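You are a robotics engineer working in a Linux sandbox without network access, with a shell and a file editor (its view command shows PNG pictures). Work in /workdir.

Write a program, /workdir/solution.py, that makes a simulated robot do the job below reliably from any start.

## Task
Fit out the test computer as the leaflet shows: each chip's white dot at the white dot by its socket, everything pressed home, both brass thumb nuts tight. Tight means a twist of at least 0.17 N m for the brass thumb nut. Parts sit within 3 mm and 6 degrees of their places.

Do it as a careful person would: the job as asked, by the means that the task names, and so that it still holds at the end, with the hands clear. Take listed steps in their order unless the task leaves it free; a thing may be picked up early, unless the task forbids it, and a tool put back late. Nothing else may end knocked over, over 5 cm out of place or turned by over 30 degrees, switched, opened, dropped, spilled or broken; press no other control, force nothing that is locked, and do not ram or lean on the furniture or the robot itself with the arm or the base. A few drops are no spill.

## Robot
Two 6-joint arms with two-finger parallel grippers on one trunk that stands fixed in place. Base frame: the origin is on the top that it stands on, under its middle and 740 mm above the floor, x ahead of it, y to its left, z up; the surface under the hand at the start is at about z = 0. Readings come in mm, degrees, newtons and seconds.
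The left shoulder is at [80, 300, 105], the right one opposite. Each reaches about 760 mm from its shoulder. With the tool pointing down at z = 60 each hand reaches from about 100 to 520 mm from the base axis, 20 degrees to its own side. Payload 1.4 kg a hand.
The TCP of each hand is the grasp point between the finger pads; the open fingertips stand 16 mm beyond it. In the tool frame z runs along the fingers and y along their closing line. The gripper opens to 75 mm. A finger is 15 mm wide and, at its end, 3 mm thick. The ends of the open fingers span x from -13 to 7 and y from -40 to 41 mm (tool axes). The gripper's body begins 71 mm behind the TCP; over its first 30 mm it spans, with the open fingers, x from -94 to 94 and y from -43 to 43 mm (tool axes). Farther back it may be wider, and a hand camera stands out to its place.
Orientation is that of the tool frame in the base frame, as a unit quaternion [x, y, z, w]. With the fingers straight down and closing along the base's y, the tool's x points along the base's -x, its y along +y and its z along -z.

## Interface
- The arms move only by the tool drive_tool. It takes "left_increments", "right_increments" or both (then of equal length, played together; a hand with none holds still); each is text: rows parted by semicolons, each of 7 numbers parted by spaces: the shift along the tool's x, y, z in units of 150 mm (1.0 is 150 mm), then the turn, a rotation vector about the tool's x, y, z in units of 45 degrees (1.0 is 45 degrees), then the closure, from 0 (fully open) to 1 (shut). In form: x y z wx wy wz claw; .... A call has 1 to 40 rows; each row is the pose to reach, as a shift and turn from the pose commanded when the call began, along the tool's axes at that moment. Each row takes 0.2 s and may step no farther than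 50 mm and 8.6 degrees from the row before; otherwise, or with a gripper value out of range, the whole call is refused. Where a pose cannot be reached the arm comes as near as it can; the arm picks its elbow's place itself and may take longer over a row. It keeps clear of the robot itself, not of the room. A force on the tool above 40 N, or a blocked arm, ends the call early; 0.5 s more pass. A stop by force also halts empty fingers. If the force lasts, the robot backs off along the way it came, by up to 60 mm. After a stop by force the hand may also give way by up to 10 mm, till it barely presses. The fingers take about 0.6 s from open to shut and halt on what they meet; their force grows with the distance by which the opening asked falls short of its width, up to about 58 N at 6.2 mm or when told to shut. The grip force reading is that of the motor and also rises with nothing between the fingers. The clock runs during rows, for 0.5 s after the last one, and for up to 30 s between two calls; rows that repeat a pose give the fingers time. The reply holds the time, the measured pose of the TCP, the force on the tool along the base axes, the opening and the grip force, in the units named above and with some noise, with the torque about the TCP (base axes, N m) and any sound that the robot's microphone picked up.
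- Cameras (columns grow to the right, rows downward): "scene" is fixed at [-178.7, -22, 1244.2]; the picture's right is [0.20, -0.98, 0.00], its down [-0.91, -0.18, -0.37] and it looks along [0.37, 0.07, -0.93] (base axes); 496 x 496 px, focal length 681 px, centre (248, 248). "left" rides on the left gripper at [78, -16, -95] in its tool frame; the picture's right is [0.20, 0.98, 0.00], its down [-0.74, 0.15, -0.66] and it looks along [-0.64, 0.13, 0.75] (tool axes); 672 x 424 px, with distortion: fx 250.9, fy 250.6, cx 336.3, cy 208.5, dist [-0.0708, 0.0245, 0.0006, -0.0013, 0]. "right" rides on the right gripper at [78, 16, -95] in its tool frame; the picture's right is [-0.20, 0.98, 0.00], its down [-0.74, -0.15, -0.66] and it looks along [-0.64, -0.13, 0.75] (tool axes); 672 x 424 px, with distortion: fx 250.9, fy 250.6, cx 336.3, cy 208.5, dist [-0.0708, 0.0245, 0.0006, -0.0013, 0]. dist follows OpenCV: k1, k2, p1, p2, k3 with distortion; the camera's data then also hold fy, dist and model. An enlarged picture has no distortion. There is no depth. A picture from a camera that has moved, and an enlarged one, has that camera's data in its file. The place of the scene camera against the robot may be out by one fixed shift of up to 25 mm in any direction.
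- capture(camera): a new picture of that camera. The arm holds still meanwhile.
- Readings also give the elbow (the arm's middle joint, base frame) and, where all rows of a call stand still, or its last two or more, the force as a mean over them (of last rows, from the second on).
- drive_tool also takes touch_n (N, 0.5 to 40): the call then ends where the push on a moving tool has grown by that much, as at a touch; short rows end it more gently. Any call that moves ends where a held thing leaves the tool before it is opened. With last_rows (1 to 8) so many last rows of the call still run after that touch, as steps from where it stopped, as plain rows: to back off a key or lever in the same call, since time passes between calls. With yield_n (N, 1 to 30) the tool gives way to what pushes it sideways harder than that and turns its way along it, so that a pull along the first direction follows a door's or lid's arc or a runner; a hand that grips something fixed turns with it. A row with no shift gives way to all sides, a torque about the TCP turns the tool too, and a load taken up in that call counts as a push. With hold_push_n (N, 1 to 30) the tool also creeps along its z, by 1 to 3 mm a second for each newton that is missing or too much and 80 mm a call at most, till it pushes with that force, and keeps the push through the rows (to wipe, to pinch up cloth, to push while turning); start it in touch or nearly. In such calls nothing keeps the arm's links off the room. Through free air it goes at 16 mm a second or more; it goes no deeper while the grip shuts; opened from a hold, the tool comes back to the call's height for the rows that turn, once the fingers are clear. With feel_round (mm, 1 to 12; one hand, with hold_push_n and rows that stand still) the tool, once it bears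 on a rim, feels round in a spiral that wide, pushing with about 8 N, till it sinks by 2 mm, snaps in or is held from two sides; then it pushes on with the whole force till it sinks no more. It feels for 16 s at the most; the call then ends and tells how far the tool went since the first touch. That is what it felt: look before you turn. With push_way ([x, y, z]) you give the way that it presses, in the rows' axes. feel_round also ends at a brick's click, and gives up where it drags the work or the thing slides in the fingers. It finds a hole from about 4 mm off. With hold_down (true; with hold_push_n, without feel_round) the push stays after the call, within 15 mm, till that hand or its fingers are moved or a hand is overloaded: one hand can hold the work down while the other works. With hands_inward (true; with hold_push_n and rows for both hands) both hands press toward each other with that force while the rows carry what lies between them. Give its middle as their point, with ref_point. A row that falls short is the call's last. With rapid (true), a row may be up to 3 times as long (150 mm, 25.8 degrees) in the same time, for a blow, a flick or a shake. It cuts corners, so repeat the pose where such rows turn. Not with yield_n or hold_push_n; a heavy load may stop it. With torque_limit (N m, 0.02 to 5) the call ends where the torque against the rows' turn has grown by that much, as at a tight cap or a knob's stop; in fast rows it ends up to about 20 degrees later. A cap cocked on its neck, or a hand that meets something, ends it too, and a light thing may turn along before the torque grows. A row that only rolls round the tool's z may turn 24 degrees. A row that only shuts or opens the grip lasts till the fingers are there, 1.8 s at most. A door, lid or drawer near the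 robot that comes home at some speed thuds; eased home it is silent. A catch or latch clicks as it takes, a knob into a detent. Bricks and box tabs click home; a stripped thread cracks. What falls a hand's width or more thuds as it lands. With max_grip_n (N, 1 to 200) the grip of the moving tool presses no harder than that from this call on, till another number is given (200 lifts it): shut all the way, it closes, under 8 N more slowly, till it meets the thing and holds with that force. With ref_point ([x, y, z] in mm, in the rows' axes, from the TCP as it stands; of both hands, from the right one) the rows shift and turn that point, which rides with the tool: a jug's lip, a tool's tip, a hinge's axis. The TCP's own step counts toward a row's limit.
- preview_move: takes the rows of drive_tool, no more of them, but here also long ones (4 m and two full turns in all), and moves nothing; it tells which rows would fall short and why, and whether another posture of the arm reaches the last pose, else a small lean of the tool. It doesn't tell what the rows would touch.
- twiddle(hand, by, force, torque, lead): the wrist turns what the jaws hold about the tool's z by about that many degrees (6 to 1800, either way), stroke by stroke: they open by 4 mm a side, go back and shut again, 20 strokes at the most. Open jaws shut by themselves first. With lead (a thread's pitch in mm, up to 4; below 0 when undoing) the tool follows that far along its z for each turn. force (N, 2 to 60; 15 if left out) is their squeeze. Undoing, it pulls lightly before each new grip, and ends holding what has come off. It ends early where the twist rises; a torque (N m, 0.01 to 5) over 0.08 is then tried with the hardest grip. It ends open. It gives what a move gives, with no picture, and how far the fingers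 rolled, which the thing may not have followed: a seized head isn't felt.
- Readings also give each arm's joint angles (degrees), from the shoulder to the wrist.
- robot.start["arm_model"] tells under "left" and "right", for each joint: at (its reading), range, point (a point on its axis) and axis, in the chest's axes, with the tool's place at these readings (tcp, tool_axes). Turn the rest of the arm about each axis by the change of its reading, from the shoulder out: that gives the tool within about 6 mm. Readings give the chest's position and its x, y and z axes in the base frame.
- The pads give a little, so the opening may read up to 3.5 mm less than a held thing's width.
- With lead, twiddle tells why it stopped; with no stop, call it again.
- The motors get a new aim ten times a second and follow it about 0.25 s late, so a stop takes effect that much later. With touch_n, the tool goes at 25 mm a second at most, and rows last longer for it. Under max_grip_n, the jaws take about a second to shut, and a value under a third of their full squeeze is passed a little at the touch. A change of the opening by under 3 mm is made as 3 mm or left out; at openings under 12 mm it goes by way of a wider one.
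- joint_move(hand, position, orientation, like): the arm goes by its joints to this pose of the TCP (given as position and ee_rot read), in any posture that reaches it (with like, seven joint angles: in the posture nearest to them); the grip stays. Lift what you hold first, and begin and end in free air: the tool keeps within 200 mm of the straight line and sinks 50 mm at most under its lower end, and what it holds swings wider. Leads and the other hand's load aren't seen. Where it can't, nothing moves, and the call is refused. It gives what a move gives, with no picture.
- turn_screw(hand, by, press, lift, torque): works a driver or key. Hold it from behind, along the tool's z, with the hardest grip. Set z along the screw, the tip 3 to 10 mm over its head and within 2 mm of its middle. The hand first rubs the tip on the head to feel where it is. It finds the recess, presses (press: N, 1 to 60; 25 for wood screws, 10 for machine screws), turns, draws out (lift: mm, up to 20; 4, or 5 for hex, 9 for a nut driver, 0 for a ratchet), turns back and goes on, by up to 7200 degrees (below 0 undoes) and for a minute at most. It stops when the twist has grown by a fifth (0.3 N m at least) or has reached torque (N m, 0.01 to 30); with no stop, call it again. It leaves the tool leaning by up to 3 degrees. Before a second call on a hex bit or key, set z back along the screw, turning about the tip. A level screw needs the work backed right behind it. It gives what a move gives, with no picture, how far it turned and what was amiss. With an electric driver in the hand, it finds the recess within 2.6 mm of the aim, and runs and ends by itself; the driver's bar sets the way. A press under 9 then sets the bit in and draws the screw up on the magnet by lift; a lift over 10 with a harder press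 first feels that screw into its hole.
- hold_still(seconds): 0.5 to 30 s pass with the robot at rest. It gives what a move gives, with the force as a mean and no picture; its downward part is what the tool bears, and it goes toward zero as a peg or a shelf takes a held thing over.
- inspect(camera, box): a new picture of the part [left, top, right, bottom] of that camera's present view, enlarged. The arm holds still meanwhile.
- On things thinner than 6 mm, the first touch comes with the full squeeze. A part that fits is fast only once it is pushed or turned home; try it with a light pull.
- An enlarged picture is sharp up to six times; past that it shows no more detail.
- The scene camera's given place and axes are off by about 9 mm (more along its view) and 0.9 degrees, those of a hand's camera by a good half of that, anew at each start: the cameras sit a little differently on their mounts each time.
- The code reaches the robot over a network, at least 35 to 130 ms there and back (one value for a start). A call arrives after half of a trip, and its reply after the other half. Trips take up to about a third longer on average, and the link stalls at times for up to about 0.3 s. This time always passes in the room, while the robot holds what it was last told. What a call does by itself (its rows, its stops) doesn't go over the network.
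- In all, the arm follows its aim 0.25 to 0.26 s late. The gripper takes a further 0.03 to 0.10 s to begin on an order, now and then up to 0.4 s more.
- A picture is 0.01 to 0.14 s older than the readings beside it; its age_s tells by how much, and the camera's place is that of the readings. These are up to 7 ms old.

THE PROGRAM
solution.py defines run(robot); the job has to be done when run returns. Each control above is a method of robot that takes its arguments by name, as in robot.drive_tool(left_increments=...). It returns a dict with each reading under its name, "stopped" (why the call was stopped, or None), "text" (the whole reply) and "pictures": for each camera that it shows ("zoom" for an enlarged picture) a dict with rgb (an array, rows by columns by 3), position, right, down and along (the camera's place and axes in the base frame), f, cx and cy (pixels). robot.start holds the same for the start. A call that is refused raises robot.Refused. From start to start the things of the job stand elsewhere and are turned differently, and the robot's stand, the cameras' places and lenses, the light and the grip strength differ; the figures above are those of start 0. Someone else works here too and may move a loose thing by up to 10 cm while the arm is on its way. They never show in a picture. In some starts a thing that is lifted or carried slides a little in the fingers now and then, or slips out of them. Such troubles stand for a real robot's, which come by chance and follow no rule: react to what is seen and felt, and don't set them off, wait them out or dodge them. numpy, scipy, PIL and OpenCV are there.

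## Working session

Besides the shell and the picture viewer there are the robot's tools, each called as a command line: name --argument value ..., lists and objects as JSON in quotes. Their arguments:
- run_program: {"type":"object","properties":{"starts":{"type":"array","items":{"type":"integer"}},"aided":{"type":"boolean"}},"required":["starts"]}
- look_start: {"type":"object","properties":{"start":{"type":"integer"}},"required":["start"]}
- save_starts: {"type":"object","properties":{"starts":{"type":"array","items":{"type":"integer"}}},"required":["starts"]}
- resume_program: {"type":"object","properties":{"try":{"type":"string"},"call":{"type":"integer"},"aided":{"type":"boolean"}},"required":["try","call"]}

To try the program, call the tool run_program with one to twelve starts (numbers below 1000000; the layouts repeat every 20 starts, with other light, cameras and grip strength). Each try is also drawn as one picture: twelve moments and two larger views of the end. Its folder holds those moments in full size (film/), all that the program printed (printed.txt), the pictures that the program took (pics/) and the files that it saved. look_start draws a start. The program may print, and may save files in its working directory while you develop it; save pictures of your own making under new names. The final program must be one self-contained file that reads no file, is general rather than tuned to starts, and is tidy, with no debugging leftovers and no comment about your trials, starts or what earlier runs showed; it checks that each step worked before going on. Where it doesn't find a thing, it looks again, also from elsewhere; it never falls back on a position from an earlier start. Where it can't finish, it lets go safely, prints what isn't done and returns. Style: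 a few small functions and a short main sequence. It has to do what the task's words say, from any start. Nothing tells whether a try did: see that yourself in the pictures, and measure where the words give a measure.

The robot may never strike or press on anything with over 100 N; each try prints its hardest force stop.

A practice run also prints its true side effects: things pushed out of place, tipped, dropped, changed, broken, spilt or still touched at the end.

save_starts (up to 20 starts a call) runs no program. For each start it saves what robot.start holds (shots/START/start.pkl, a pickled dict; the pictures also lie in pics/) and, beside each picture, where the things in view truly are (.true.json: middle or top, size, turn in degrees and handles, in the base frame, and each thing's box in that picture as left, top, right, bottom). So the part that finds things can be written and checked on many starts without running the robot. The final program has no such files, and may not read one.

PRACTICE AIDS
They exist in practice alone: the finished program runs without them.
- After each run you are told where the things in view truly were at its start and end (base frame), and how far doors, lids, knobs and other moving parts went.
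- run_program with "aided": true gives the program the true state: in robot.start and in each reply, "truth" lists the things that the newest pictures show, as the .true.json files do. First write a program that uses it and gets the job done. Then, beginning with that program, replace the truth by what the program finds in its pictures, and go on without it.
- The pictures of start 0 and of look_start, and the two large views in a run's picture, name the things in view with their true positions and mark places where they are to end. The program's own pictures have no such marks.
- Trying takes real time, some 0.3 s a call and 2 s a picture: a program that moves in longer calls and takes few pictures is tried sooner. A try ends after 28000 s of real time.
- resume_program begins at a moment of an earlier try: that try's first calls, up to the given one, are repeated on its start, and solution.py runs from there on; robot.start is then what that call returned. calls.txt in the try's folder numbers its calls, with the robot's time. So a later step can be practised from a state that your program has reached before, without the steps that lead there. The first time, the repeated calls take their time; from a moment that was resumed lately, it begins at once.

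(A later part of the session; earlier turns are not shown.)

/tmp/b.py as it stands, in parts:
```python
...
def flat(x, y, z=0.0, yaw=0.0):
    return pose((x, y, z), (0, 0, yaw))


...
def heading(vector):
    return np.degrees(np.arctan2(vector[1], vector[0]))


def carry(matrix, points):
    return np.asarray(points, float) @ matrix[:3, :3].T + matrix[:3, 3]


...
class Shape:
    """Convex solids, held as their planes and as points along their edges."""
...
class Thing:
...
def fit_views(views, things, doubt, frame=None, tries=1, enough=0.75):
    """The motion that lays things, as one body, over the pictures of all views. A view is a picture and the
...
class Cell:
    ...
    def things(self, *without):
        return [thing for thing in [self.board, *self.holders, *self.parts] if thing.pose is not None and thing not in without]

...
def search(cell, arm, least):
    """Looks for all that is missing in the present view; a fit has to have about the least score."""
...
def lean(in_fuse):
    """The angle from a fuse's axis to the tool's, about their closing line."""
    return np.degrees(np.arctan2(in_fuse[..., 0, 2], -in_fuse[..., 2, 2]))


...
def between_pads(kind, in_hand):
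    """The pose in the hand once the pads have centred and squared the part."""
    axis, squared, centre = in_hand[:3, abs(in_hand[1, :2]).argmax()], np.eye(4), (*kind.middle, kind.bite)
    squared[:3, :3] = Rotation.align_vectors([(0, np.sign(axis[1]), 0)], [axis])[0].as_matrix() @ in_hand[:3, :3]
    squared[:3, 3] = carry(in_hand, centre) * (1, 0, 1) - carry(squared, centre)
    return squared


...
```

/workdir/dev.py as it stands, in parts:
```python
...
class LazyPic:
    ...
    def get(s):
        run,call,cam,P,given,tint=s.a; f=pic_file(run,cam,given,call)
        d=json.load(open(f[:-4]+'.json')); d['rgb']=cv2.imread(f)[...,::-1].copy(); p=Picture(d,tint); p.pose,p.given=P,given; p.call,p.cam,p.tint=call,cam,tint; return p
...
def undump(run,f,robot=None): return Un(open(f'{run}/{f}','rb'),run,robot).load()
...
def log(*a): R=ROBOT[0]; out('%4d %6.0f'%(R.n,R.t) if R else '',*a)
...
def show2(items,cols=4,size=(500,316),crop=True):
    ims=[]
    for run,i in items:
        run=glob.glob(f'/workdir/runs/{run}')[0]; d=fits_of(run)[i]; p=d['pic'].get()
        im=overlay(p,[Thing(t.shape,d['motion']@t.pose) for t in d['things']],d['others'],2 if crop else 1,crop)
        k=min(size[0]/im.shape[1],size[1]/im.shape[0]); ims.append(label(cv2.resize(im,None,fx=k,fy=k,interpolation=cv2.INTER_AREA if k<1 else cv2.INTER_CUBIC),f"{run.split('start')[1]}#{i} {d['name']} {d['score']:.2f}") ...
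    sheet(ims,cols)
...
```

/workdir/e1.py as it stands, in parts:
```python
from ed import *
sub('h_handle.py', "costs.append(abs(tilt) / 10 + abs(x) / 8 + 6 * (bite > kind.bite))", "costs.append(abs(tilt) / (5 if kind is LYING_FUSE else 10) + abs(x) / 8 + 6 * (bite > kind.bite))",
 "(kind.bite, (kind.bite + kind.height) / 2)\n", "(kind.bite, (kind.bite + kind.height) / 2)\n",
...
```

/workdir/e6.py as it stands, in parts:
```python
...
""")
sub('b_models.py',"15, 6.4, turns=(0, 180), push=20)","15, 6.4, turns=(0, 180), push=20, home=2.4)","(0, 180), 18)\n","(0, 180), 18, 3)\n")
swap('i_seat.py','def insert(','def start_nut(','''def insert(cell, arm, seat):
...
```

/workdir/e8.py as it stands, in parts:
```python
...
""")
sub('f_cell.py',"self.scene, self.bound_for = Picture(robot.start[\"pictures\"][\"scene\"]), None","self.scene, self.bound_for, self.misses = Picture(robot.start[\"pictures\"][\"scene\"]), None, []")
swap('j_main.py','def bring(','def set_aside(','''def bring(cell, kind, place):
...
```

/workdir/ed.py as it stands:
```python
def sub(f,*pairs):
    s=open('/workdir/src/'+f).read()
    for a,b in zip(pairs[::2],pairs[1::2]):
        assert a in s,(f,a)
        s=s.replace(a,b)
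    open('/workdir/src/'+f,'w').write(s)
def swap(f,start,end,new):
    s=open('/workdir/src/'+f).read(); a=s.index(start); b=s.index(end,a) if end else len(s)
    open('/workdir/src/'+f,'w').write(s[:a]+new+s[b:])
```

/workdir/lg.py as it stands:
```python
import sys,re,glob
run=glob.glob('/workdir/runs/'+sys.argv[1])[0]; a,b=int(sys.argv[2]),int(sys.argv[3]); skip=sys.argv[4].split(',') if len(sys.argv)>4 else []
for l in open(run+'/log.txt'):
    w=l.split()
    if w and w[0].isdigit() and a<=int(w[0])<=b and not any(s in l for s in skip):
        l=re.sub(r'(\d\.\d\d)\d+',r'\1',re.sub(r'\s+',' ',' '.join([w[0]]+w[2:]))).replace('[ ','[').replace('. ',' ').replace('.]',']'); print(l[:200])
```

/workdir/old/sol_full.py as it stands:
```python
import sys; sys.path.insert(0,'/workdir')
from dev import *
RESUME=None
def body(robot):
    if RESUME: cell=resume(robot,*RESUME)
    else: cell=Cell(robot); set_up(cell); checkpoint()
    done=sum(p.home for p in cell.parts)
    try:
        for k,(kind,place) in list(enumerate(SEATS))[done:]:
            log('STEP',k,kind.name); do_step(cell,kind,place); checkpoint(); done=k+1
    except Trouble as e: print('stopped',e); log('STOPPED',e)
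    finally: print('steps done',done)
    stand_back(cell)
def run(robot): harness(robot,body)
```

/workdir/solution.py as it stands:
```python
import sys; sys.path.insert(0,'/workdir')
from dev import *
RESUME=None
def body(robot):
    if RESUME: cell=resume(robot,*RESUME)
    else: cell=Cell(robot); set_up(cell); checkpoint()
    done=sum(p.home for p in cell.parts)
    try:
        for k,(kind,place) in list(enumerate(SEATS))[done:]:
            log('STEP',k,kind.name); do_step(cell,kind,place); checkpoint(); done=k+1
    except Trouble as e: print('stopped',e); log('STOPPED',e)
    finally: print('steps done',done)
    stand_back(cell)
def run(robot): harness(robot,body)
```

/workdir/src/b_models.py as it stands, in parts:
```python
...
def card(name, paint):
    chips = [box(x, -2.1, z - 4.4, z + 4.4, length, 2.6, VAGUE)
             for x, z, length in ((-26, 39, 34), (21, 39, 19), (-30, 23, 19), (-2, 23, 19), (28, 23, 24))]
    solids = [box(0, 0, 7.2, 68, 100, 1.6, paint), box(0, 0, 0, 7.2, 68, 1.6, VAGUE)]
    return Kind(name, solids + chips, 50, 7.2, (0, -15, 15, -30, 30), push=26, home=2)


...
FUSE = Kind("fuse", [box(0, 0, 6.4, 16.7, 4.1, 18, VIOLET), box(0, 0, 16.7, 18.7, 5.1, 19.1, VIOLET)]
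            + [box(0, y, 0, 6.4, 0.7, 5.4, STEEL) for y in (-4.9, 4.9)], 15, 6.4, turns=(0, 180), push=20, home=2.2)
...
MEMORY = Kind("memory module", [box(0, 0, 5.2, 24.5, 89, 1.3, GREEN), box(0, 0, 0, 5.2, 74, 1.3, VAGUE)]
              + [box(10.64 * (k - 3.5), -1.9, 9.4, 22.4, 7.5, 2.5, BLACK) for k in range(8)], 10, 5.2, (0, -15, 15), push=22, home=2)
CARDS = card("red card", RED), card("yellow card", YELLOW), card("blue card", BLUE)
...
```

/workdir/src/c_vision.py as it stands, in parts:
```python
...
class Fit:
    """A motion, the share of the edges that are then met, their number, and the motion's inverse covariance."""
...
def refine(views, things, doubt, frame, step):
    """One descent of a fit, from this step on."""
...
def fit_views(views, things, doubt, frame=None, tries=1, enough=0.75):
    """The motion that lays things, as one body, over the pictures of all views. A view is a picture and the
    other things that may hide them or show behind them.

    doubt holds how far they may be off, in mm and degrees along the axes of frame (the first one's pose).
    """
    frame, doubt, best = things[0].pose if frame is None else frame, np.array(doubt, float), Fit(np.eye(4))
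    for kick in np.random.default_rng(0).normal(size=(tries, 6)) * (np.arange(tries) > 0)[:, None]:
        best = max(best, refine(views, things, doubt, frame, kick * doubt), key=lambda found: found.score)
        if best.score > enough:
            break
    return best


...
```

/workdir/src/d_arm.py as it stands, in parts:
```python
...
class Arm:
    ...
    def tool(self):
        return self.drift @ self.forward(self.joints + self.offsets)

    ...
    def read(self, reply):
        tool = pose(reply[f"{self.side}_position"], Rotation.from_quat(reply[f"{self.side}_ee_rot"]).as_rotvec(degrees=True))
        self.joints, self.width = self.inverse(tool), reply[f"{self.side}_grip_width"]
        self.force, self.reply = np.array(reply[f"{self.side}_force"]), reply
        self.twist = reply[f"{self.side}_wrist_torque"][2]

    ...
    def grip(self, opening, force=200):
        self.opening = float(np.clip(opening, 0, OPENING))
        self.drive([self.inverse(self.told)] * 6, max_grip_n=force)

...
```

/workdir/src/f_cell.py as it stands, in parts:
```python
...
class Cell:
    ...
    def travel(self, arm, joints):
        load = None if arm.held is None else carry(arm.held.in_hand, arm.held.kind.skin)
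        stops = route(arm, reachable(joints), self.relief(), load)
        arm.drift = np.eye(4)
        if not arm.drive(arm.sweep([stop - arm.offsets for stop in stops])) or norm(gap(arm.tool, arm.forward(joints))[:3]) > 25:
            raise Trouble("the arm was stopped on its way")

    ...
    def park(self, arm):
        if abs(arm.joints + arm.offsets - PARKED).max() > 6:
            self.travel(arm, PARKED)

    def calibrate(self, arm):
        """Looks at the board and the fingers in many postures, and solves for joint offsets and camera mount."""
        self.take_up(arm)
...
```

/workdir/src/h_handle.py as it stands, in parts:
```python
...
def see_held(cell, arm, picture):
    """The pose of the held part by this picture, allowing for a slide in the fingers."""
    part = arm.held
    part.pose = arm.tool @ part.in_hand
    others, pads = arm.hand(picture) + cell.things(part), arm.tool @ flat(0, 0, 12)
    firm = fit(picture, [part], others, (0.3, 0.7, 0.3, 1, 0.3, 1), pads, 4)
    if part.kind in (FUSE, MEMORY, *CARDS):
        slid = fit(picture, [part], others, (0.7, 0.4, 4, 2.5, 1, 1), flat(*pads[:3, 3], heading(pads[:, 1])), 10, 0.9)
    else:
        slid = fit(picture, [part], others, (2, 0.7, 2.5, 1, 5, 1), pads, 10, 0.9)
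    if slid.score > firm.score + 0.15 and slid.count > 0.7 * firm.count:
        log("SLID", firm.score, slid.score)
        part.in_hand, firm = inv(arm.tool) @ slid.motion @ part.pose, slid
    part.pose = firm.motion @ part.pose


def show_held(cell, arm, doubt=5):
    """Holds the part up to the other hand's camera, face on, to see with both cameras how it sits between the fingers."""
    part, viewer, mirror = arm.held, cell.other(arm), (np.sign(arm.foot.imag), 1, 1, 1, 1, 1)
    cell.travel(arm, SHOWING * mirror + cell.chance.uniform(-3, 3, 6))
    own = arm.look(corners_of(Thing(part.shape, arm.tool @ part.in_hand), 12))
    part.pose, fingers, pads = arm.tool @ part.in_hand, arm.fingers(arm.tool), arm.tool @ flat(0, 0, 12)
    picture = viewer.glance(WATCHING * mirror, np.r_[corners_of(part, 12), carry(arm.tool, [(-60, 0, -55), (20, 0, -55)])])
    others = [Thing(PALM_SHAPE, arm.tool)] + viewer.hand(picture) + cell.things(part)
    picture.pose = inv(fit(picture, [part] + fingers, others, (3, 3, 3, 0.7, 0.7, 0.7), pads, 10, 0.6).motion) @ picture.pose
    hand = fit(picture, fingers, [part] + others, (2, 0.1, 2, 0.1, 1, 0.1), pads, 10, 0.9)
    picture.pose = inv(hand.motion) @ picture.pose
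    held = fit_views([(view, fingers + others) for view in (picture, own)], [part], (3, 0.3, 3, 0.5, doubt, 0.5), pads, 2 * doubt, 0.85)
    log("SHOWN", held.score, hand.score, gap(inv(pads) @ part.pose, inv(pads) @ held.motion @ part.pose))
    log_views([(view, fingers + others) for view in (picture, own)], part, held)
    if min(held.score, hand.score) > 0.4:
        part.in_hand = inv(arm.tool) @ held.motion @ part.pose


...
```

View /workdir/v/a.png

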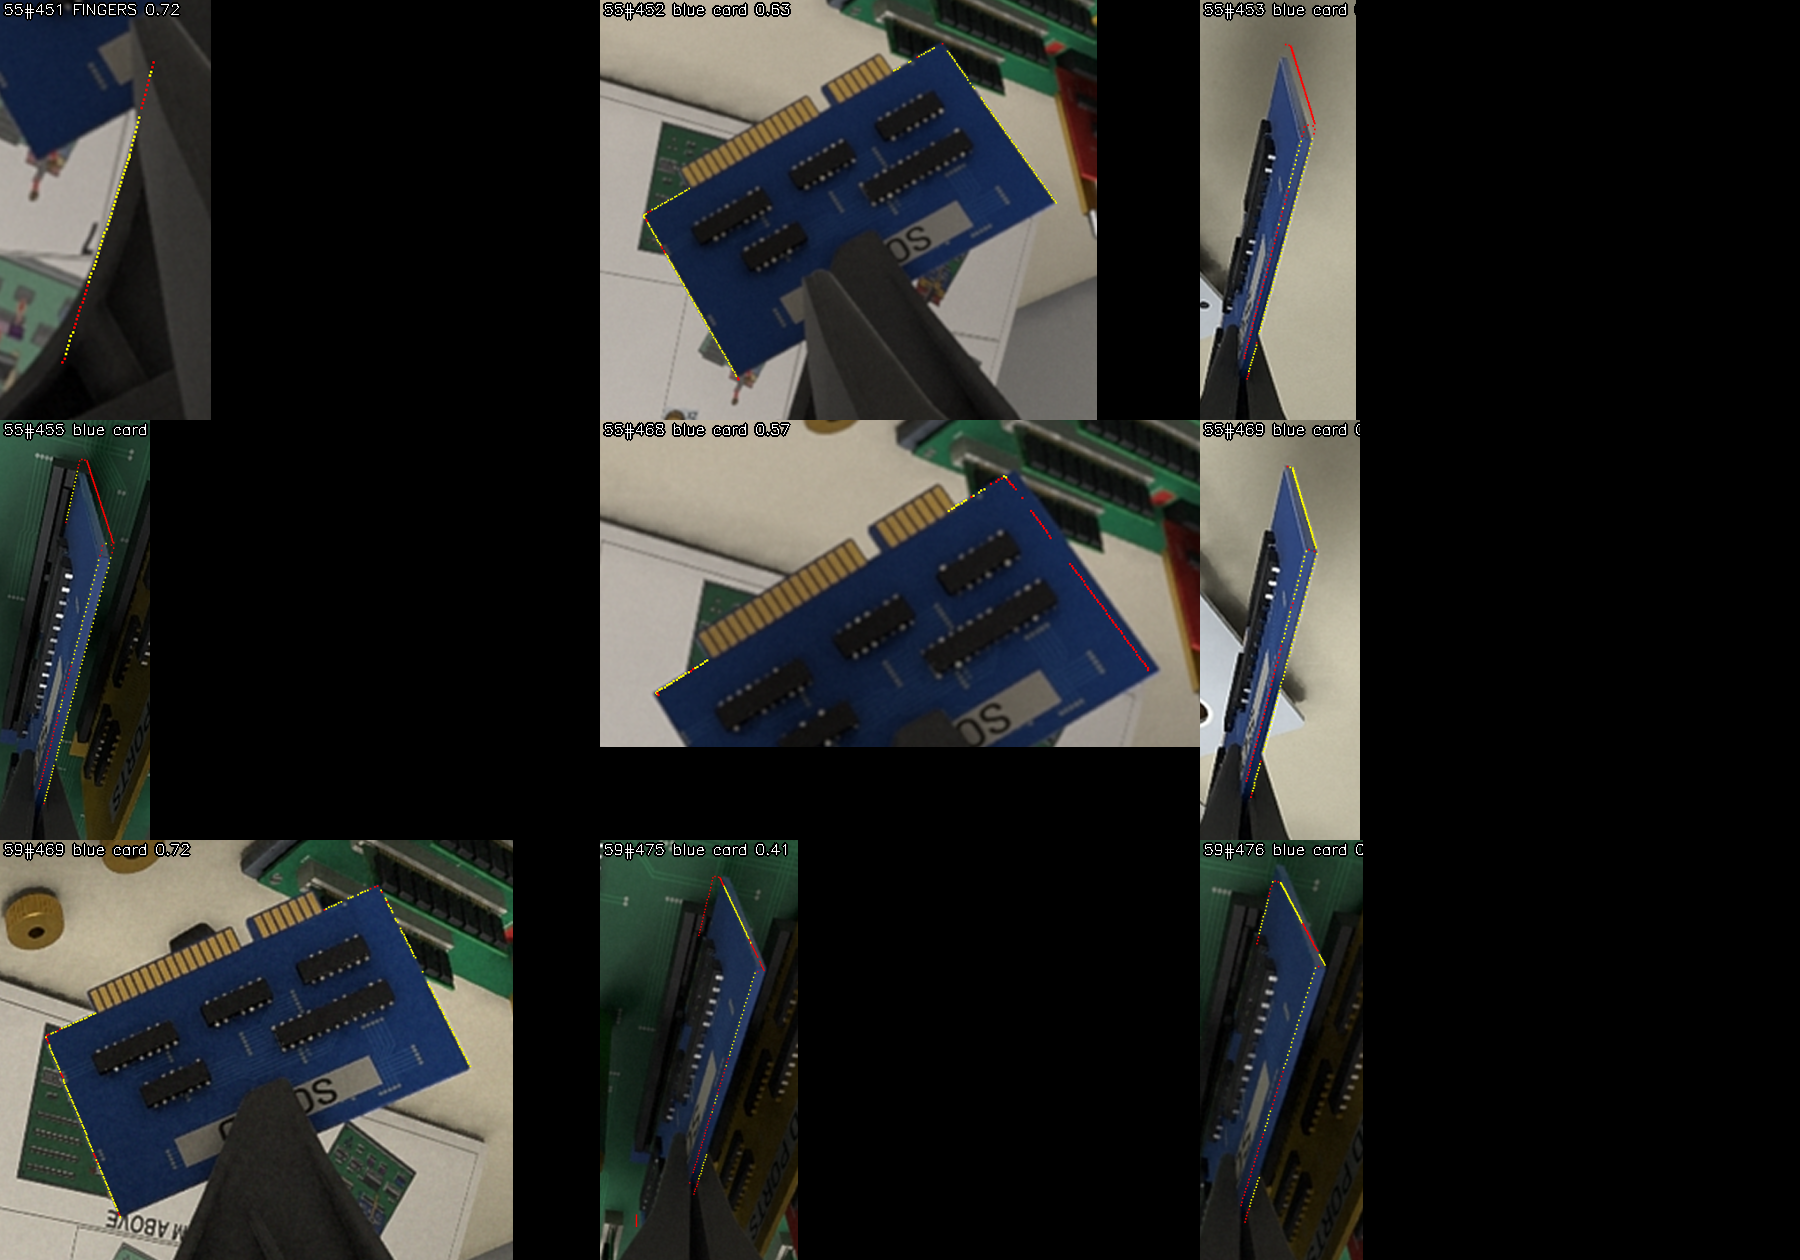

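```bash
cd /workdir && cat > t86.py <<'E'
from dev import *
import re
def variant(kind,mode):
    paint=kind.solids[0][1]; S=list(kind.solids)
    if mode=='shiny': S[0]=(S[0][0],(*paint[:3],1))
    if mode=='slab': S+=[box(x,0,7.2,68,0.1,1.6,(*(1.16*np.array(paint[:3])),1)) for x in (-50,50)]
    return Shape(S,0.7)
K={k.name:k for k in CARDS}
V={(n,m):variant(k,m) for n,k in K.items() for m in ('plain','shiny','slab')}
for run in sys.argv[2:]:
    run=glob.glob('runs/'+run)[0]; F=undump(run,'fits.pkl'); seen=0; ref=None; name=None
    for i,d in enumerate(F):
        if d['name'] in K and sys.argv[1] in d['name'] and d['by']=='show_held' and d['name']!=name:
            name=d['name']; seen=0; ref=flat(0,0,12)@inv(d['frame'])@d['things'][0].pose
        if d['name']==name and d['by']=='see_held' and d['tries']==4 and seen<3:
            seen+=1; p=d['pic'].get(); tool=d['frame']@flat(0,0,-12); o=[]
            for m in ('plain','shiny','slab'):
                r=[]
                for dx in (-3,-1.5,0,1.5,3):
                    T=Thing(V[name,m],tool@flat(dx,0)@ref)
                    f=core.fit_views([(p,d['others'])],[T],(1,0.15,0.3,0.1,0.5,0.2),d['frame'],1)
                    g=(carry(inv(tool)@f.motion@T.pose,(0,0,20))-carry(ref,(0,0,20)))
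                    r.append('%4.1f/%2.0f'%(g[0],f.score*100))
                o.append(' '.join(r))
            print(run[-2:],name[:4],i,' | '.join(o))
E
python t86.py blue 069_start55 069_start58 069_start59 069_start47 069_start53 069_start50; python t86.py card 069_start42 069_start52
```

```text
55 blue 455 -2.9/33 -1.9/35 -0.0/36  0.1/39  2.8/38 | -1.9/68  0.1/77  0.1/78  0.1/78  0.2/76 |  0.2/83  0.3/85  0.2/86  0.2/86  0.3/85
55 blue 458 -2.6/42 -2.0/36 -1.9/34  1.6/34  2.7/41 | -2.0/68  0.2/84  0.2/87  0.2/86  0.3/85 |  0.2/89  0.3/90  0.3/91  0.3/91  0.3/90
55 blue 461 -3.0/42 -1.7/38 -1.4/37  1.7/37  2.6/38 | -2.2/77 -2.1/76  0.2/87  0.3/86  0.3/86 |  0.2/86  0.3/87  0.3/88  0.3/87  0.3/86
58 blue 476 -1.3/67 -1.3/71 -1.2/71  2.3/39  2.4/39 | -1.2/83 -1.2/80  0.8/89  0.8/89  0.8/88 | -1.3/44  0.7/86  0.8/87  0.8/87  0.8/86
58 blue 479 -1.0/58 -1.0/59 -0.9/59  2.3/41  2.5/41 | -0.9/71 -0.9/71  0.8/93  0.8/93  0.8/91 | -1.1/45  0.7/89  0.7/88  0.8/88  0.8/87
58 blue 482 -1.6/52 -1.2/67 -1.2/67  2.2/42  2.4/42 | -1.4/72 -1.2/82  0.8/93  0.8/93  0.8/92 | -1.5/44  0.7/88  0.8/89  0.8/90  0.8/89
59 blue 472 -1.5/61 -1.2/59 -1.2/59 -1.2/57  2.1/34 | -1.3/79 -1.2/78  0.6/88  0.6/88  0.6/87 |  0.6/83  0.6/85  0.6/85  0.6/86  0.6/85
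59 blue 475 -1.3/60 -1.3/56 -1.2/53  0.8/31  2.2/31 | -1.5/70 -1.3/68  0.7/85  0.7/85  0.7/82 |  0.6/83  0.7/85  0.7/86  0.7/86  0.7/84
59 blue 478 -1.5/74 -1.4/76 -1.3/76  0.9/42  2.1/45 | -1.3/90 -1.2/88  0.7/96  0.7/96  0.7/95 |  0.6/89  0.7/90  0.7/91  0.7/91  0.7/90
47 blue 444 -1.0/19  0.2/22  0.8/31  1.4/29  2.1/40 |  0.3/95  0.5/94  0.5/95  0.8/94  1.2/94 | -1.4/67 -0.4/69  0.4/72  1.0/79  1.7/75
47 blue 447 -0.1/17  0.7/36  1.0/34  1.3/32  1.6/30 | -0.2/53  0.6/98  0.8/96  1.0/96  1.4/92 | -1.3/64 -0.5/71  0.2/78  1.3/76  1.8/73
47 blue 450 -1.4/ 7  0.5/32  0.8/30  1.0/28  2.7/24 | -0.3/53  0.5/96  0.6/97  0.9/96  1.3/96 | -0.7/67 -0.5/70  0.2/81  1.5/71  1.7/74
53 blue 437 -2.2/17 -1.0/17  0.9/33  1.3/32  1.7/35 | -3.1/59  0.6/97  0.7/98  0.8/98  0.8/96 | -0.4/65  0.5/75  0.5/76  0.5/75  1.4/72
53 blue 440 -1.9/30 -0.9/30  1.0/37  1.2/39  2.3/35 | -3.2/67  0.6/95  0.6/97  0.7/97  0.8/96 | -0.0/69  0.6/81  0.5/85  0.5/86  1.3/82
53 blue 443 -1.8/27 -0.8/28  0.9/33  1.2/32  3.1/30 | -2.7/56  0.7/94  0.8/97  0.9/98  1.0/97 | -1.1/63  0.4/82  0.4/83  1.0/78  1.2/81
50 blue 543 -1.9/48 -1.5/43 -1.1/44  1.8/38  3.0/37 | -2.4/59 -1.1/69  1.0/87  1.3/88  1.3/87 | -2.0/34  0.8/62  0.9/70  1.3/82  1.5/78
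50 blue 546 -2.7/30 -1.4/34 -1.3/33  1.8/41  2.0/41 | -1.3/71 -1.2/72  1.3/91  1.4/87  1.4/87 | -1.8/28  0.9/68  1.1/86  1.1/86  1.2/86
50 blue 549 -2.6/38 -2.4/37 -1.0/38  1.7/46  3.0/39 | -2.5/57 -1.0/56  1.2/88  1.3/89  1.3/89 | -2.7/27  0.8/63  0.8/66  1.3/83  1.4/82
42 red  384  0.5/68  0.5/70  0.5/70  0.6/70  1.1/65 |  0.5/87  0.5/89  0.5/89  0.6/90  1.1/86 | -0.3/67  0.6/76  0.6/75  1.2/79  1.3/78
42 red  387  0.5/70  0.5/71  0.5/71  0.5/71  0.5/70 | -2.7/55  0.6/89  0.6/90  0.6/90  0.6/89 | -0.1/67  0.6/79  0.7/80  0.6/75  1.4/68
42 red  390  0.5/68  0.5/69  0.5/69  0.6/69  1.0/65 | -2.9/55  0.6/86  0.6/87  0.6/87  0.6/87 | -0.5/57  0.6/74  0.6/74  0.6/74  1.3/68
42 yell 407 -0.4/68 -0.4/70 -0.4/70  0.6/62  1.0/60 | -0.4/96 -0.4/97 -0.4/98  0.1/91  0.9/89 | -1.6/40 -0.2/56 -0.2/56  0.7/53  1.0/56
42 yell 410 -0.4/63 -0.4/64 -0.4/66  0.2/60  0.8/62 | -0.4/93 -0.4/95 -0.4/95  0.2/89  0.5/88 | -1.7/35 -0.3/49 -0.4/57  0.7/56  1.8/42
42 yell 413 -0.4/65 -0.4/67 -0.4/67  0.2/60  0.8/59 | -0.4/96 -0.4/98 -0.3/98  0.2/91  0.5/90 | -1.3/39 -0.3/51 -0.3/52  0.5/48  1.2/45
42 blue 430 -4.0/27 -1.4/23  0.4/28  0.4/30  3.1/21 | -3.9/56  0.3/91  0.3/91  0.3/96  0.9/95 | -1.7/55 -0.5/50  0.4/64  0.3/65  1.4/61
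42 blue 433 -2.6/27 -1.1/28  0.3/26  1.7/28  3.2/25 | -2.6/53  0.2/96  0.2/97  0.3/98  1.0/92 | -1.1/54  0.3/72  0.4/73  0.3/72  1.4/67
42 blue 436 -2.9/24 -1.1/28  0.3/30  1.7/27  3.2/24 | -3.9/60  0.3/95  0.3/96  0.3/96  0.9/91 | -2.4/54 -0.4/61  0.4/72  0.3/75  1.2/71
52 red  387 -2.3/40  0.4/70  0.7/69  1.1/69  1.4/67 | -2.5/39  0.4/89  0.7/90  1.0/89  1.3/88 | -2.4/58 -1.1/61  0.8/75  1.2/75  1.6/74
52 red  390 -2.3/40  0.1/72  0.3/73  0.8/72  1.2/70 | -2.5/40  0.2/90  0.4/90  0.5/91  1.0/92 | -2.2/60 -1.2/61  0.6/78  1.0/78  1.6/69
52 red  393 -2.2/40  0.3/70  0.7/70  1.0/70  1.3/65 | -2.3/41  0.2/92  0.5/94  0.7/95  1.2/93 | -2.2/61 -1.1/62  0.7/76  1.1/76  1.7/66
52 yell 410 -2.9/35 -1.9/34 -0.8/35  3.5/51  3.8/52 | -2.9/35 -1.8/35  1.6/64  2.3/65  2.8/60 | -3.0/61 -2.0/60  0.8/66  0.8/66  2.3/54
52 yell 413 -2.8/36 -1.9/34 -0.8/38  0.6/40  3.7/54 | -2.8/34 -1.7/36  2.2/63  2.6/69  2.9/69 | -3.1/60 -2.0/61  0.9/67  0.8/71  2.3/60
52 yell 416 -2.8/38 -1.9/36 -0.9/38  3.2/55  3.6/56 | -2.8/37 -1.9/37  2.1/70  2.5/76  2.9/72 | -3.0/61 -1.9/62  0.7/72  0.7/72  2.3/60
52 blue 433 -1.4/12  0.9/33  1.2/32  1.5/35  1.9/35 | -1.1/44  0.6/88  0.8/91  1.0/91  1.2/90 | -1.8/68 -1.0/61  0.8/78  1.4/76  1.9/77
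52 blue 436  0.2/35  0.7/36  1.0/38  1.4/41  1.9/40 | -1.2/45  0.9/92  1.1/92  1.3/93  1.5/93 | -1.7/63 -0.9/64  0.5/76  0.5/77  2.1/64
52 blue 439 -1.2/13  0.5/29  1.0/31  1.5/32  3.0/25 | -1.4/43  0.6/85  0.8/87  1.0/88  1.2/91 | -2.2/51 -1.3/62  0.5/75  0.5/76  1.9/75
```

```bash
cd /workdir && cat > t87.py <<'E'
from dev import *
from collections import defaultdict
K={k.name:k for k in (MEMORY,FUSE)}
def variant(kind,n): return Shape([(c,(*p[:3],1) if i<n else p) for i,(c,p) in enumerate(kind.solids)],0.7)
V={'memory module':[variant(MEMORY,0),variant(MEMORY,1),variant(MEMORY,99)],'fuse':[variant(FUSE,0),variant(FUSE,2)]}
D=defaultdict(list)
for run in sorted(glob.glob('runs/069*')):
    F=undump(run,'fits.pkl'); ref=None
    for i,d in enumerate(F):
        if d['name'] in K and d['by']=='joint': ref=True
        if ref and d['name'] in K and d['by']=='see_held' and d['tries']==4 and F[i-3]['by']=='see_held':
            ref=None; kind=K[d['name']]
            p=d['pic'].get(); tool=d['frame']@flat(0,0,-12); o=[]; H=between_pads(kind,inv(tool)@d['things'][0].pose)
            for m,shape in enumerate(V[d['name']]):
                r=[]
                for dx in (-1.5,0,1.5):
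                    T=Thing(shape,tool@flat(dx,0)@H)
                    f=core.fit_views([(p,d['others'])],[T],(1,0.2,0.3,0.1,0.5,0.2),d['frame'],1)
                    g=(carry(inv(tool)@f.motion@T.pose,(0,0,5))-carry(H,(0,0,5)))
                    r.append((g[0],g[1],f.score,f.count))
                D[d['name'],m].append(r)
for k,v in D.items():
    v=np.array(v); print(k,len(v),'score',np.percentile(v[:,1,2],(5,25,50,90)).round(2),'n',np.median(v[:,1,3]),'x',v[:,1,0].mean().round(2),v[:,1,0].std().round(2),'y',v[:,1,1].mean().round(2),v[:,1,1].std().round(2),'spread',np.percentile(np.ptp(v[:,:,0],axis=1),(25,50,90)).round(2),'wrong-start score',np.percentile(v[:,[0,2],2].min(1),(25,50)).round(2))
E
python t87.py
```

```text
('fuse', 0) 30 score [0.58 0.66 0.72 0.88] n 107.5 x 0.0 0.17 y 0.03 0.07 spread [0.1  0.11 1.31] wrong-start score [0.58 0.67]
('fuse', 1) 30 score [0.48 0.71 0.78 0.89] n 106.5 x 0.08 0.21 y 0.03 0.08 spread [0.1  0.11 1.23] wrong-start score [0.68 0.74]
('memory module', 0) 48 score [0.45 0.52 0.57 0.67] n 132.0 x 0.0 0.22 y 0.02 0.14 spread [0.1  0.15 0.43] wrong-start score [0.5  0.55]
('memory module', 1) 48 score [0.51 0.59 0.65 0.75] n 132.0 x 0.03 0.23 y 0.01 0.15 spread [0.09 0.14 0.46] wrong-start score [0.56 0.63]
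('memory module', 2) 48 score [0.57 0.63 0.67 0.76] n 131.0 x 0.03 0.22 y 0.02 0.16 spread [0.09 0.12 0.5 ] wrong-start score [0.59 0.66]
```

```bash
cd /workdir && cp -r src old/src_ctx13 && python - <<'E'
from ed import *
sub('b_models.py','solids = [box(0, 0, 7.2, 68, 100, 1.6, paint), box','solids = [box(0, 0, 7.2, 68, 100, 1.6, (*paint[:3], 1)), box','for k in range(8)], 10, 5.2','for k in range(8)], 12, 5.2')
sub('f_cell.py','''            self.travel(arm, PARKED)
''','''            self.travel(arm, PARKED)
        if arm.opening < 55 and not arm.held:
            arm.grip(60)
''')
sub('h_handle.py','''    firm = fit(picture, [part], others, (0.3, 0.7, 0.3, 1, 0.3, 1), pads, 4)
    if part.kind in (FUSE, MEMORY, *CARDS):
        slid = fit(picture, [part], others, (0.7, 0.4, 4, 2.5, 1, 1), flat(*pads[:3, 3], heading(pads[:, 1])), 10, 0.9)
    else:
        slid''','''    if part.kind in (FUSE, MEMORY, *CARDS):
        firm = fit(picture, [part], others, (0.5, 0.3, 0.3, 0.2, 0.3, 0.3), pads, 4, 0.85)
        slid = fit(picture, [part], others, (0.3, 0.4, 4, 2.5, 0.2, 0.3), flat(*pads[:3, 3], heading(pads[:, 1])), 10, 0.9)
    else:
        firm = fit(picture, [part], others, (0.3, 0.7, 0.3, 1, 0.3, 1), pads, 4)
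        slid''',
'part.in_hand, firm = inv(arm.tool) @ slid.motion @ part.pose, slid','part.in_hand, firm = between_pads(part.kind, inv(arm.tool) @ slid.motion @ part.pose), slid',
'(3, 0.3, 3, 0.5, doubt, 0.5)','(3, 0.2, 3, 0.2, doubt, 0.3)',
'part.in_hand = inv(arm.tool) @ held.motion @ part.pose','part.in_hand = between_pads(part.kind, inv(arm.tool) @ held.motion @ part.pose)')
E
grep -n "SHOWN" runs/069_start5[35]/log.txt | head -24 | cut -c1-140; grep -n "joint" runs/069_start55/log.txt | head -20 | awk '{print $2,$4,$6}' | tr '\n' ';'; echo; grep -n "joint" runs/069_start53/log.txt | head -20 | awk '{print $2,$4,$6}' | tr '\n' ';'
```

```text
runs/069_start53/log.txt:370: 290    564 SHOWN 0.5996785134512682 0.7779696479434466 [ 0.16 -0.16 -0.59  0.26 -1.39  0.1 ]
runs/069_start53/log.txt:398: 309    604 SHOWN 0.7404688935555336 0.7706905162685602 [  1.1    0.02  -8.46   0.19 -12.69  -0.34]
runs/069_start53/log.txt:437: 333    646 SHOWN 0.5011919340056151 0.8258318159100843 [-5.95  0.34  6.28 -0.35 -7.08  0.29]
runs/069_start53/log.txt:444: 338    656 SHOWN 0.6436416237180884 0.8538933219436506 [ 0.4   0.06 -0.16 -0.06  2.51  0.21]
runs/069_start53/log.txt:494: 386    747 SHOWN 0.6657511570153823 0.906257016012512 [-0.43  0.03  0.03  0.21 -0.28 -0.03]
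runs/069_start53/log.txt:522: 405    786 SHOWN 0.8327838402663129 0.917492920359324 [-0.1   0.06 -0.65  0.17 -1.7  -0.31]
runs/069_start53/log.txt:548: 423    825 SHOWN 0.7587852396689604 0.8694009255678088 [ -3.74  -0.38  -0.47   0.22 -13.34   0.5 ]
runs/069_start53/log.txt:555: 428    834 SHOWN 0.7455814701442293 0.8629749084928539 [ 0.11  0.36  0.11 -0.08  0.64  0.15]
runs/069_start53/log.txt:622: 493    966 SHOWN 0.7566976943195022 0.7127069451325503 [-0.74 -0.32 -0.3   0.56 -0.5   0.14]
runs/069_start53/log.txt:665: 526   1028 SHOWN 0.6942556910723328 0.6971534781432134 [ 0.57 -0.2  -0.91  0.36  0.48  0.28]
runs/069_start53/log.txt:711: 562   1095 SHOWN 0.6999809996004062 0.8119235957685399 [-0.86 -0.01 -0.32  0.39 -0.66 -0.07]
runs/069_start53/log.txt:758: 600   1166 SHOWN 0.6665003002175035 0.7872243871931545 [-0.28  0.13 -0.17  0.2  -0.18  0.13]
runs/069_start53/log.txt:815: 644   1250 SHOWN 0.7250092889337333 0.7408566784998153 [ 0.69 -0.43  0.68  0.37 -0.28 -0.21]
runs/069_start53/log.txt:883: 695   1355 SHOWN 0.8100402555135048 0.8249433239595477 [-0.55 -0.34  1.84  0.34 -0.07 -0.21]
runs/069_start53/log.txt:932: 735   1441 SHOWN 0.7151652103199385 0.8695392632223178 [ 0.78  0.5  -0.49 -0.19  0.07 -0.62]
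runs/069_start53/log.txt:978: 774   1528 SHOWN 0.8476975348069522 0.7816155631295939 [-0.07 -0.08  0.1   0.04 -0.32  0.13]
runs/069_start53/log.txt:1022: 810   1597 SHOWN 0.8516034292550129 0.8113612260640282 [-2.19 -0.15  1.96  0.04 -3.25 -0.16]
runs/069_start53/log.txt:1122: 954   1946 SHOWN 0.8769235718484153 0.8892073548665588 [-1.16  0.02  1.53 -0.2   0.47  0.13]
runs/069_start55/log.txt:350: 283    537 SHOWN 0.7951370199576944 0.647979694897168 [-0.97  0.41 -0.86  0.34  0.19 -0.67]
runs/069_start55/log.txt:380: 303    578 SHOWN 0.7318880572250325 0.7508306754663548 [ -1.02   0.04  -7.69  -0.12 -15.2    0.07]
runs/069_start55/log.txt:406: 321    617 SHOWN 0.857213451986841 0.7374711206873384 [-13.42   0.01  -5.73  -0.04 -46.48   0.05]
runs/069_start55/log.txt:427: 336    650 SHOWN 0.8190472843124393 0.866461770630495 [ 0.29 -0.15 -0.97 -0.3  -3.6  -0.03]
runs/069_start55/log.txt:434: 341    660 SHOWN 0.7443529827739539 0.9651186845782133 [ 0.03 -0.38 -0.26  0.4  -0.71 -0.17]
runs/069_start55/log.txt:482: 379    728 SHOWN 0.5688345832880097 0.7414802859524219 [-0.3  -0.04  0.2   0.36 -1.07  0.04]
283 fit#187 0.80;283 fit#188 0.80;303 fit#192 0.73;303 fit#193 0.73;321 fit#197 0.86;321 fit#198 0.86;336 fit#202 0.82;336 fit#203 0.82;341 fit#206 0.74;341 fit#207 0.74;379 fit#232 0.57;379 fit#233 0.57;435 fit#258 0.81;435 fit#259 0.81;454 fit#263 0.88;454 fit#264 0.88;459 fit#267 0.92;459 fit#268 0.92;556 fit#311 0.77;556 fit#312 0.77;
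290 fit#202 0.60;290 fit#203 0.60;309 fit#207 0.74;309 fit#208 0.74;333 fit#212 0.50;333 fit#213 0.50;338 fit#216 0.64;338 fit#217 0.64;386 fit#238 0.67;386 fit#239 0.67;405 fit#243 0.83;405 fit#244 0.83;423 fit#248 0.76;423 fit#249 0.76;428 fit#252 0.75;428 fit#253 0.75;493 fit#284 0.76;493 fit#285 0.76;526 fit#307 0.69;526 fit#308 0.69;
```

```bash
cd /workdir && python -c "
from dev import *
show2([('069_start55',i) for i in (187,192,193,197,198,202)]+[('069_start53',i) for i in (202,207,208,212,213,216)],6,(310,300))"; python lg.py 069_start55 283 322 "fit#,held [" | cut -c1-190
```

```text
283 SHOWN 0.79 0.64 [-0.97 0.41 -0.86 0.34 0.19 -0.67]
283 stood -77.10 -10.00 [([320.0, 71.0, 186.0], [182.0, 190.0], -135.0, 99)]
289 wipe 6 [-11.4 0.89 -19.43] [0.2 -1.4 -1 ] 7.8 18.7 [([416.0, 374.0, 54.0], [46.0, 61.0], 30.0, 59)]
290 wipe 9 [-11.03 1 -16.52] [1.6 -1.4 -1.3] 5.5 18.7 [([416.0, 375.0, 56.0], [49.0, 64.0], 30.0, 56)]
291 wipe 12 [-10.18 1.31 -15.65] [1.1 -2.8 -2.5] 5.8 18.7 [([416.0, 375.0, 57.0], [49.0, 65.0], 29.0, 52)]
292 wipe 15 [-8.99 1.32 -13.47] [2.3 -3.6 -1.9] 5.9 18.7 [([415.0, 375.0, 59.0], [50.0, 67.0], 29.0, 45)]
293 wipe 18 [-6.13 1.29 -9.51] [2.2 -2.3 -2 ] 5.3 18.7 [([414.0, 377.0, 62.0], [53.0, 72.0], 29.0, 32)]
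294 wipe 21 [-3.55 1.55 -6.25] [1.5 -3.9 -1.9] 5.2 18.7 [([413.0, 378.0, 65.0], [55.0, 75.0], 29.0, 20)]
295 wipe 24 [-2.01 2.6 -2.94] [2.5 -2.1 -0.3] 5.4 18.7 [([412.0, 378.0, 68.0], [58.0, 78.0], 29.0, 12)]
296 wipe 27 [0.52 3.16 1 ] [2.6 -3.9 -1.9] 4.8 18.7 [([411.0, 378.0, 71.0], [62.0, 81.0], 29.0, 0)]
303 SHOWN 0.73 0.75 [-1.02 0.04 -7.69 -0.12 -15.2 0.07]
303 stood -32.30 -10.00 [([335.0, 63.0, 191.0], [182.0, 200.0], -132.0, 47)]
309 wipe 6 [-4.44 0.19 -18.52] [0.9 -0.7 -0.7] 6.7 18.5 [([317.0, 378.0, 47.0], [37.0, 57.0], 30.0, 19)]
310 wipe 9 [-3.3 0.82 -16.38] [1.2 -1.6 -1.2] 6.3 18.5 [([316.0, 378.0, 49.0], [39.0, 59.0], 30.0, 19)]
311 wipe 12 [-3.3 1.28 -12.35] [0.9 -2.2 -2 ] 6.4 18.5 [([315.0, 378.0, 53.0], [43.0, 63.0], 29.0, 18)]
312 wipe 15 [-2.68 1.85 -9.62] [1.9 -2.8 -1.8] 6.8 18.5 [([315.0, 378.0, 56.0], [46.0, 66.0], 29.0, 16)]
313 wipe 18 [-1.69 2.37 -6.73] [2 -3 -2] 6.7 18.7 [([314.0, 378.0, 58.0], [49.0, 68.0], 29.0, 11)]
314 wipe 21 [0.66 2.16 -3.2 ] [3.5 -3.4 -2.6] 5.0 18.7 [([314.0, 378.0, 62.0], [52.0, 71.0], 29.0, 1)]
321 SHOWN 0.85 0.73 [-13.42 0.01 -5.73 -0.04 -46.48 0.05]
321 stood -46.48 -10.00 [([312.0, 60.0, 179.0], [170.0, 189.0], -133.0, 28)]
```

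View /workdir/v/a.png

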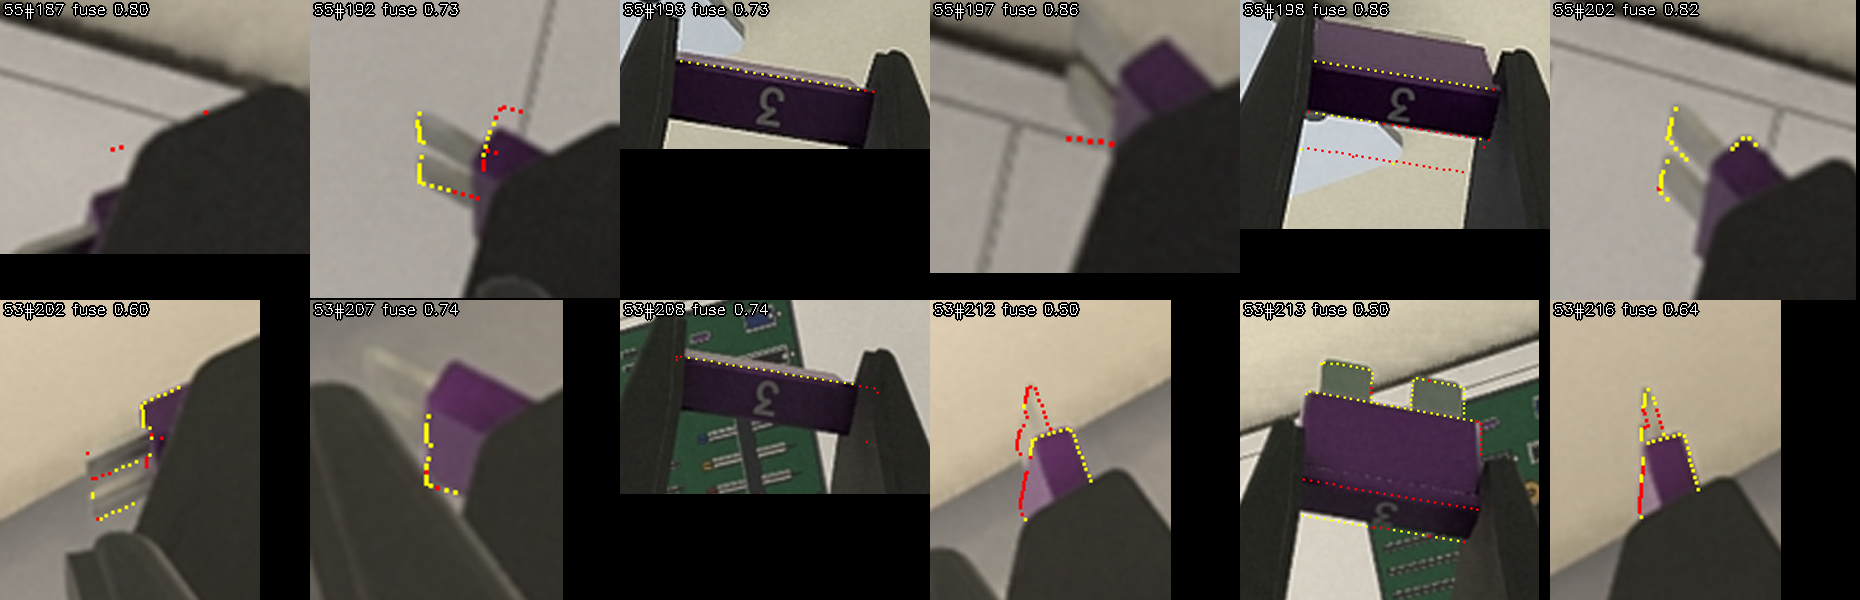

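```bash
cd /workdir && python - <<'E'
from ed import *
sub('c_vision.py','''    frame, doubt, best = things[0].pose if frame is None else frame, np.array(doubt, float), Fit(np.eye(4))
    for kick in np.random.default_rng(0).normal(size=(tries, 6)) * (np.arange(tries) > 0)[:, None]:
        best = max(best, refine(views, things, doubt, frame, kick * doubt), key=lambda found: found.score)
''','''    frame, doubt, fits = things[0].pose if frame is None else frame, np.array(doubt, float), [Fit(np.eye(4))]
    for kick in np.random.default_rng(0).normal(size=(tries, 6)) * (np.arange(tries) > 0)[:, None]:
        fits.append(refine(views, things, doubt, frame, kick * doubt))
        plenty = 0.8 * np.median([found.count for found in fits[1:]]) + 1
        best = max(fits, key=lambda found: found.score * min(found.count / plenty, 1))
''')
E
cat > t88.py <<'E'
from dev import *
import re
for run in sorted(glob.glob('runs/069*')):
    F=undump(run,'fits.pkl'); L=open(run+'/log.txt').read().split('\n'); o=[]
    for n,l in enumerate(L):
        if ' stood ' in l:
            i=int(re.search(r'fit#(\d+)',L[n-2])[1]); a,b=F[i],F[i+1]; pads=F[i-1]['frame']
            tr=re.findall(r', (-?\d+)\)',l); T=a['things'][0]
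            first=abs(lean(inv(T.pose)@pads))>60
            doubt=5 if first else 25
            f=core.fit_views([(d['pic'].get(),d['others']) for d in (a,b)],[T],(3,.2,3,.2,doubt,.3),pads,2*doubt,.85)
            tilt=lambda m:np.degrees(np.arccos((m@T.pose)[2,2]))
            g=lambda m:gap(inv(pads)@T.pose,inv(pads)@m@T.pose)[[0,2]].round(0).tolist()
            if not first: o.append('true %s old %.0f(%.2f n%d) new %.0f(%.2f n%d) %s'%(tr,tilt(a['motion']),a['score'],a['count'],tilt(f.motion),f.score,f.count,g(f.motion)))
    print(run[-2:],'\n   '.join(o))
E
time python t88.py
```

```text
42 true ['20'] old 23(0.86 n161) new 23(0.85 n161) [1.0, -2.0]
   true ['4'] old 4(0.82 n194) new 4(0.80 n201) [1.0, -1.0]
   true ['48'] old 49(0.85 n114) new 49(0.85 n113) [-2.0, -2.0]
   true ['19'] old 20(0.77 n163) new 20(0.76 n164) [-1.0, 0.0]
45 true ['28'] old 29(0.77 n137) new 29(0.77 n138) [-2.0, -1.0]
   true ['5'] old 3(0.71 n206) new 3(0.69 n169) [-1.0, 0.0]
   true ['55'] old 56(0.78 n100) new 56(0.77 n101) [-3.0, -1.0]
   true ['19'] old 21(0.81 n161) new 21(0.83 n162) [1.0, -2.0]
   true ['8'] old 8(0.66 n185) new 8(0.63 n163) [1.0, -0.0]
47 true ['13'] old 13(0.87 n169) new 13(0.86 n165) [0.0, -1.0]
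   true ['16'] old 19(0.75 n161) new 19(0.75 n162) [0.0, 0.0]
   true ['50'] old 51(0.85 n130) new 51(0.87 n134) [-2.0, -1.0]
   true ['19'] old 20(0.78 n163) new 20(0.78 n163) [-1.0, 0.0]
48 true ['16'] old 18(0.91 n157) new 18(0.91 n157) [-0.0, -1.0]
   true ['14'] old 17(0.69 n177) new 13(0.62 n172) [2.0, -0.0]
   true ['20'] old 23(0.89 n134) new 23(0.89 n135) [0.0, -1.0]
   true ['1'] old 2(0.71 n189) new 2(0.70 n190) [2.0, -0.0]
50 true ['19'] old 22(0.87 n158) new 22(0.86 n159) [0.0, -1.0]
   true ['17'] old 18(0.80 n165) new 18(0.80 n165) [1.0, -1.0]
   true ['44'] old 43(0.86 n98) new 44(0.78 n145) [-0.0, -1.0]
52 true ['8'] old 10(0.66 n161) new 10(0.65 n159) [1.0, -1.0]
   true ['5'] old 8(0.81 n162) new 8(0.81 n163) [0.0, -0.0]
53 true ['49'] old 60(0.74 n51) new 53(0.72 n121) [-1.0, -2.0]
   true ['8'] old 9(0.50 n192) new 7(0.45 n202) [-6.0, 6.0]
   true ['40'] old 40(0.83 n96) new 41(0.74 n139) [-0.0, -1.0]
   true ['25'] old 27(0.76 n153) new 26(0.78 n153) [-4.0, -0.0]
55 true ['47'] old 61(0.73 n65) new 50(0.62 n79) [1.0, -4.0]
   true ['28'] old 72(0.86 n52) new 28(0.69 n134) [-2.0, 2.0]
   true ['31'] old 32(0.82 n142) new 32(0.76 n133) [0.0, -1.0]
   true ['47'] old 44(0.88 n25) new 43(0.89 n44) [2.0, -3.0]
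57 true ['15'] old 18(0.86 n167) new 18(0.88 n167) [0.0, -1.0]
   true ['17'] old 20(0.86 n158) new 20(0.86 n158) [4.0, -2.0]
   true ['6'] old 8(0.57 n159) new 7(0.67 n155) [2.0, -1.0]
   true ['46'] old 47(0.74 n88) new 47(0.74 n87) [-3.0, -2.0]
58 true ['46'] old 48(0.88 n25) new 50(0.88 n25) [-1.0, -0.0]
   true ['28'] old 30(0.85 n126) new 30(0.85 n127) [3.0, -4.0]
   true ['5'] old 5(0.59 n188) new 5(0.56 n185) [5.0, -1.0]
   true ['13'] old 15(0.79 n197) new 15(0.79 n198) [4.0, 1.0]
   true ['14'] old 15(0.82 n195) new 15(0.82 n195) [3.0, 1.0]
59 true ['41'] old 42(0.93 n81) new 42(0.89 n82) [0.0, -0.0]
   true ['48'] old 48(0.89 n91) new 48(0.89 n92) [-1.0, -1.0]
64 true ['21'] old 24(0.85 n162) new 24(0.86 n162) [0.0, -1.0]
   true ['11'] old 10(0.79 n182) new 9(0.80 n182) [1.0, -1.0]
   true ['41'] old 42(0.87 n88) new 42(0.87 n88) [-0.0, -1.0]
   true ['11'] old 12(0.79 n168) new 12(0.78 n168) [-1.0, -0.0]
real	1m55.224s
user	1m53.335s
sys	0m0.505s
```

```bash
cd /workdir && cp old/sol_full.py solution.py && python -c "import core"
```

```text
(no output)
```

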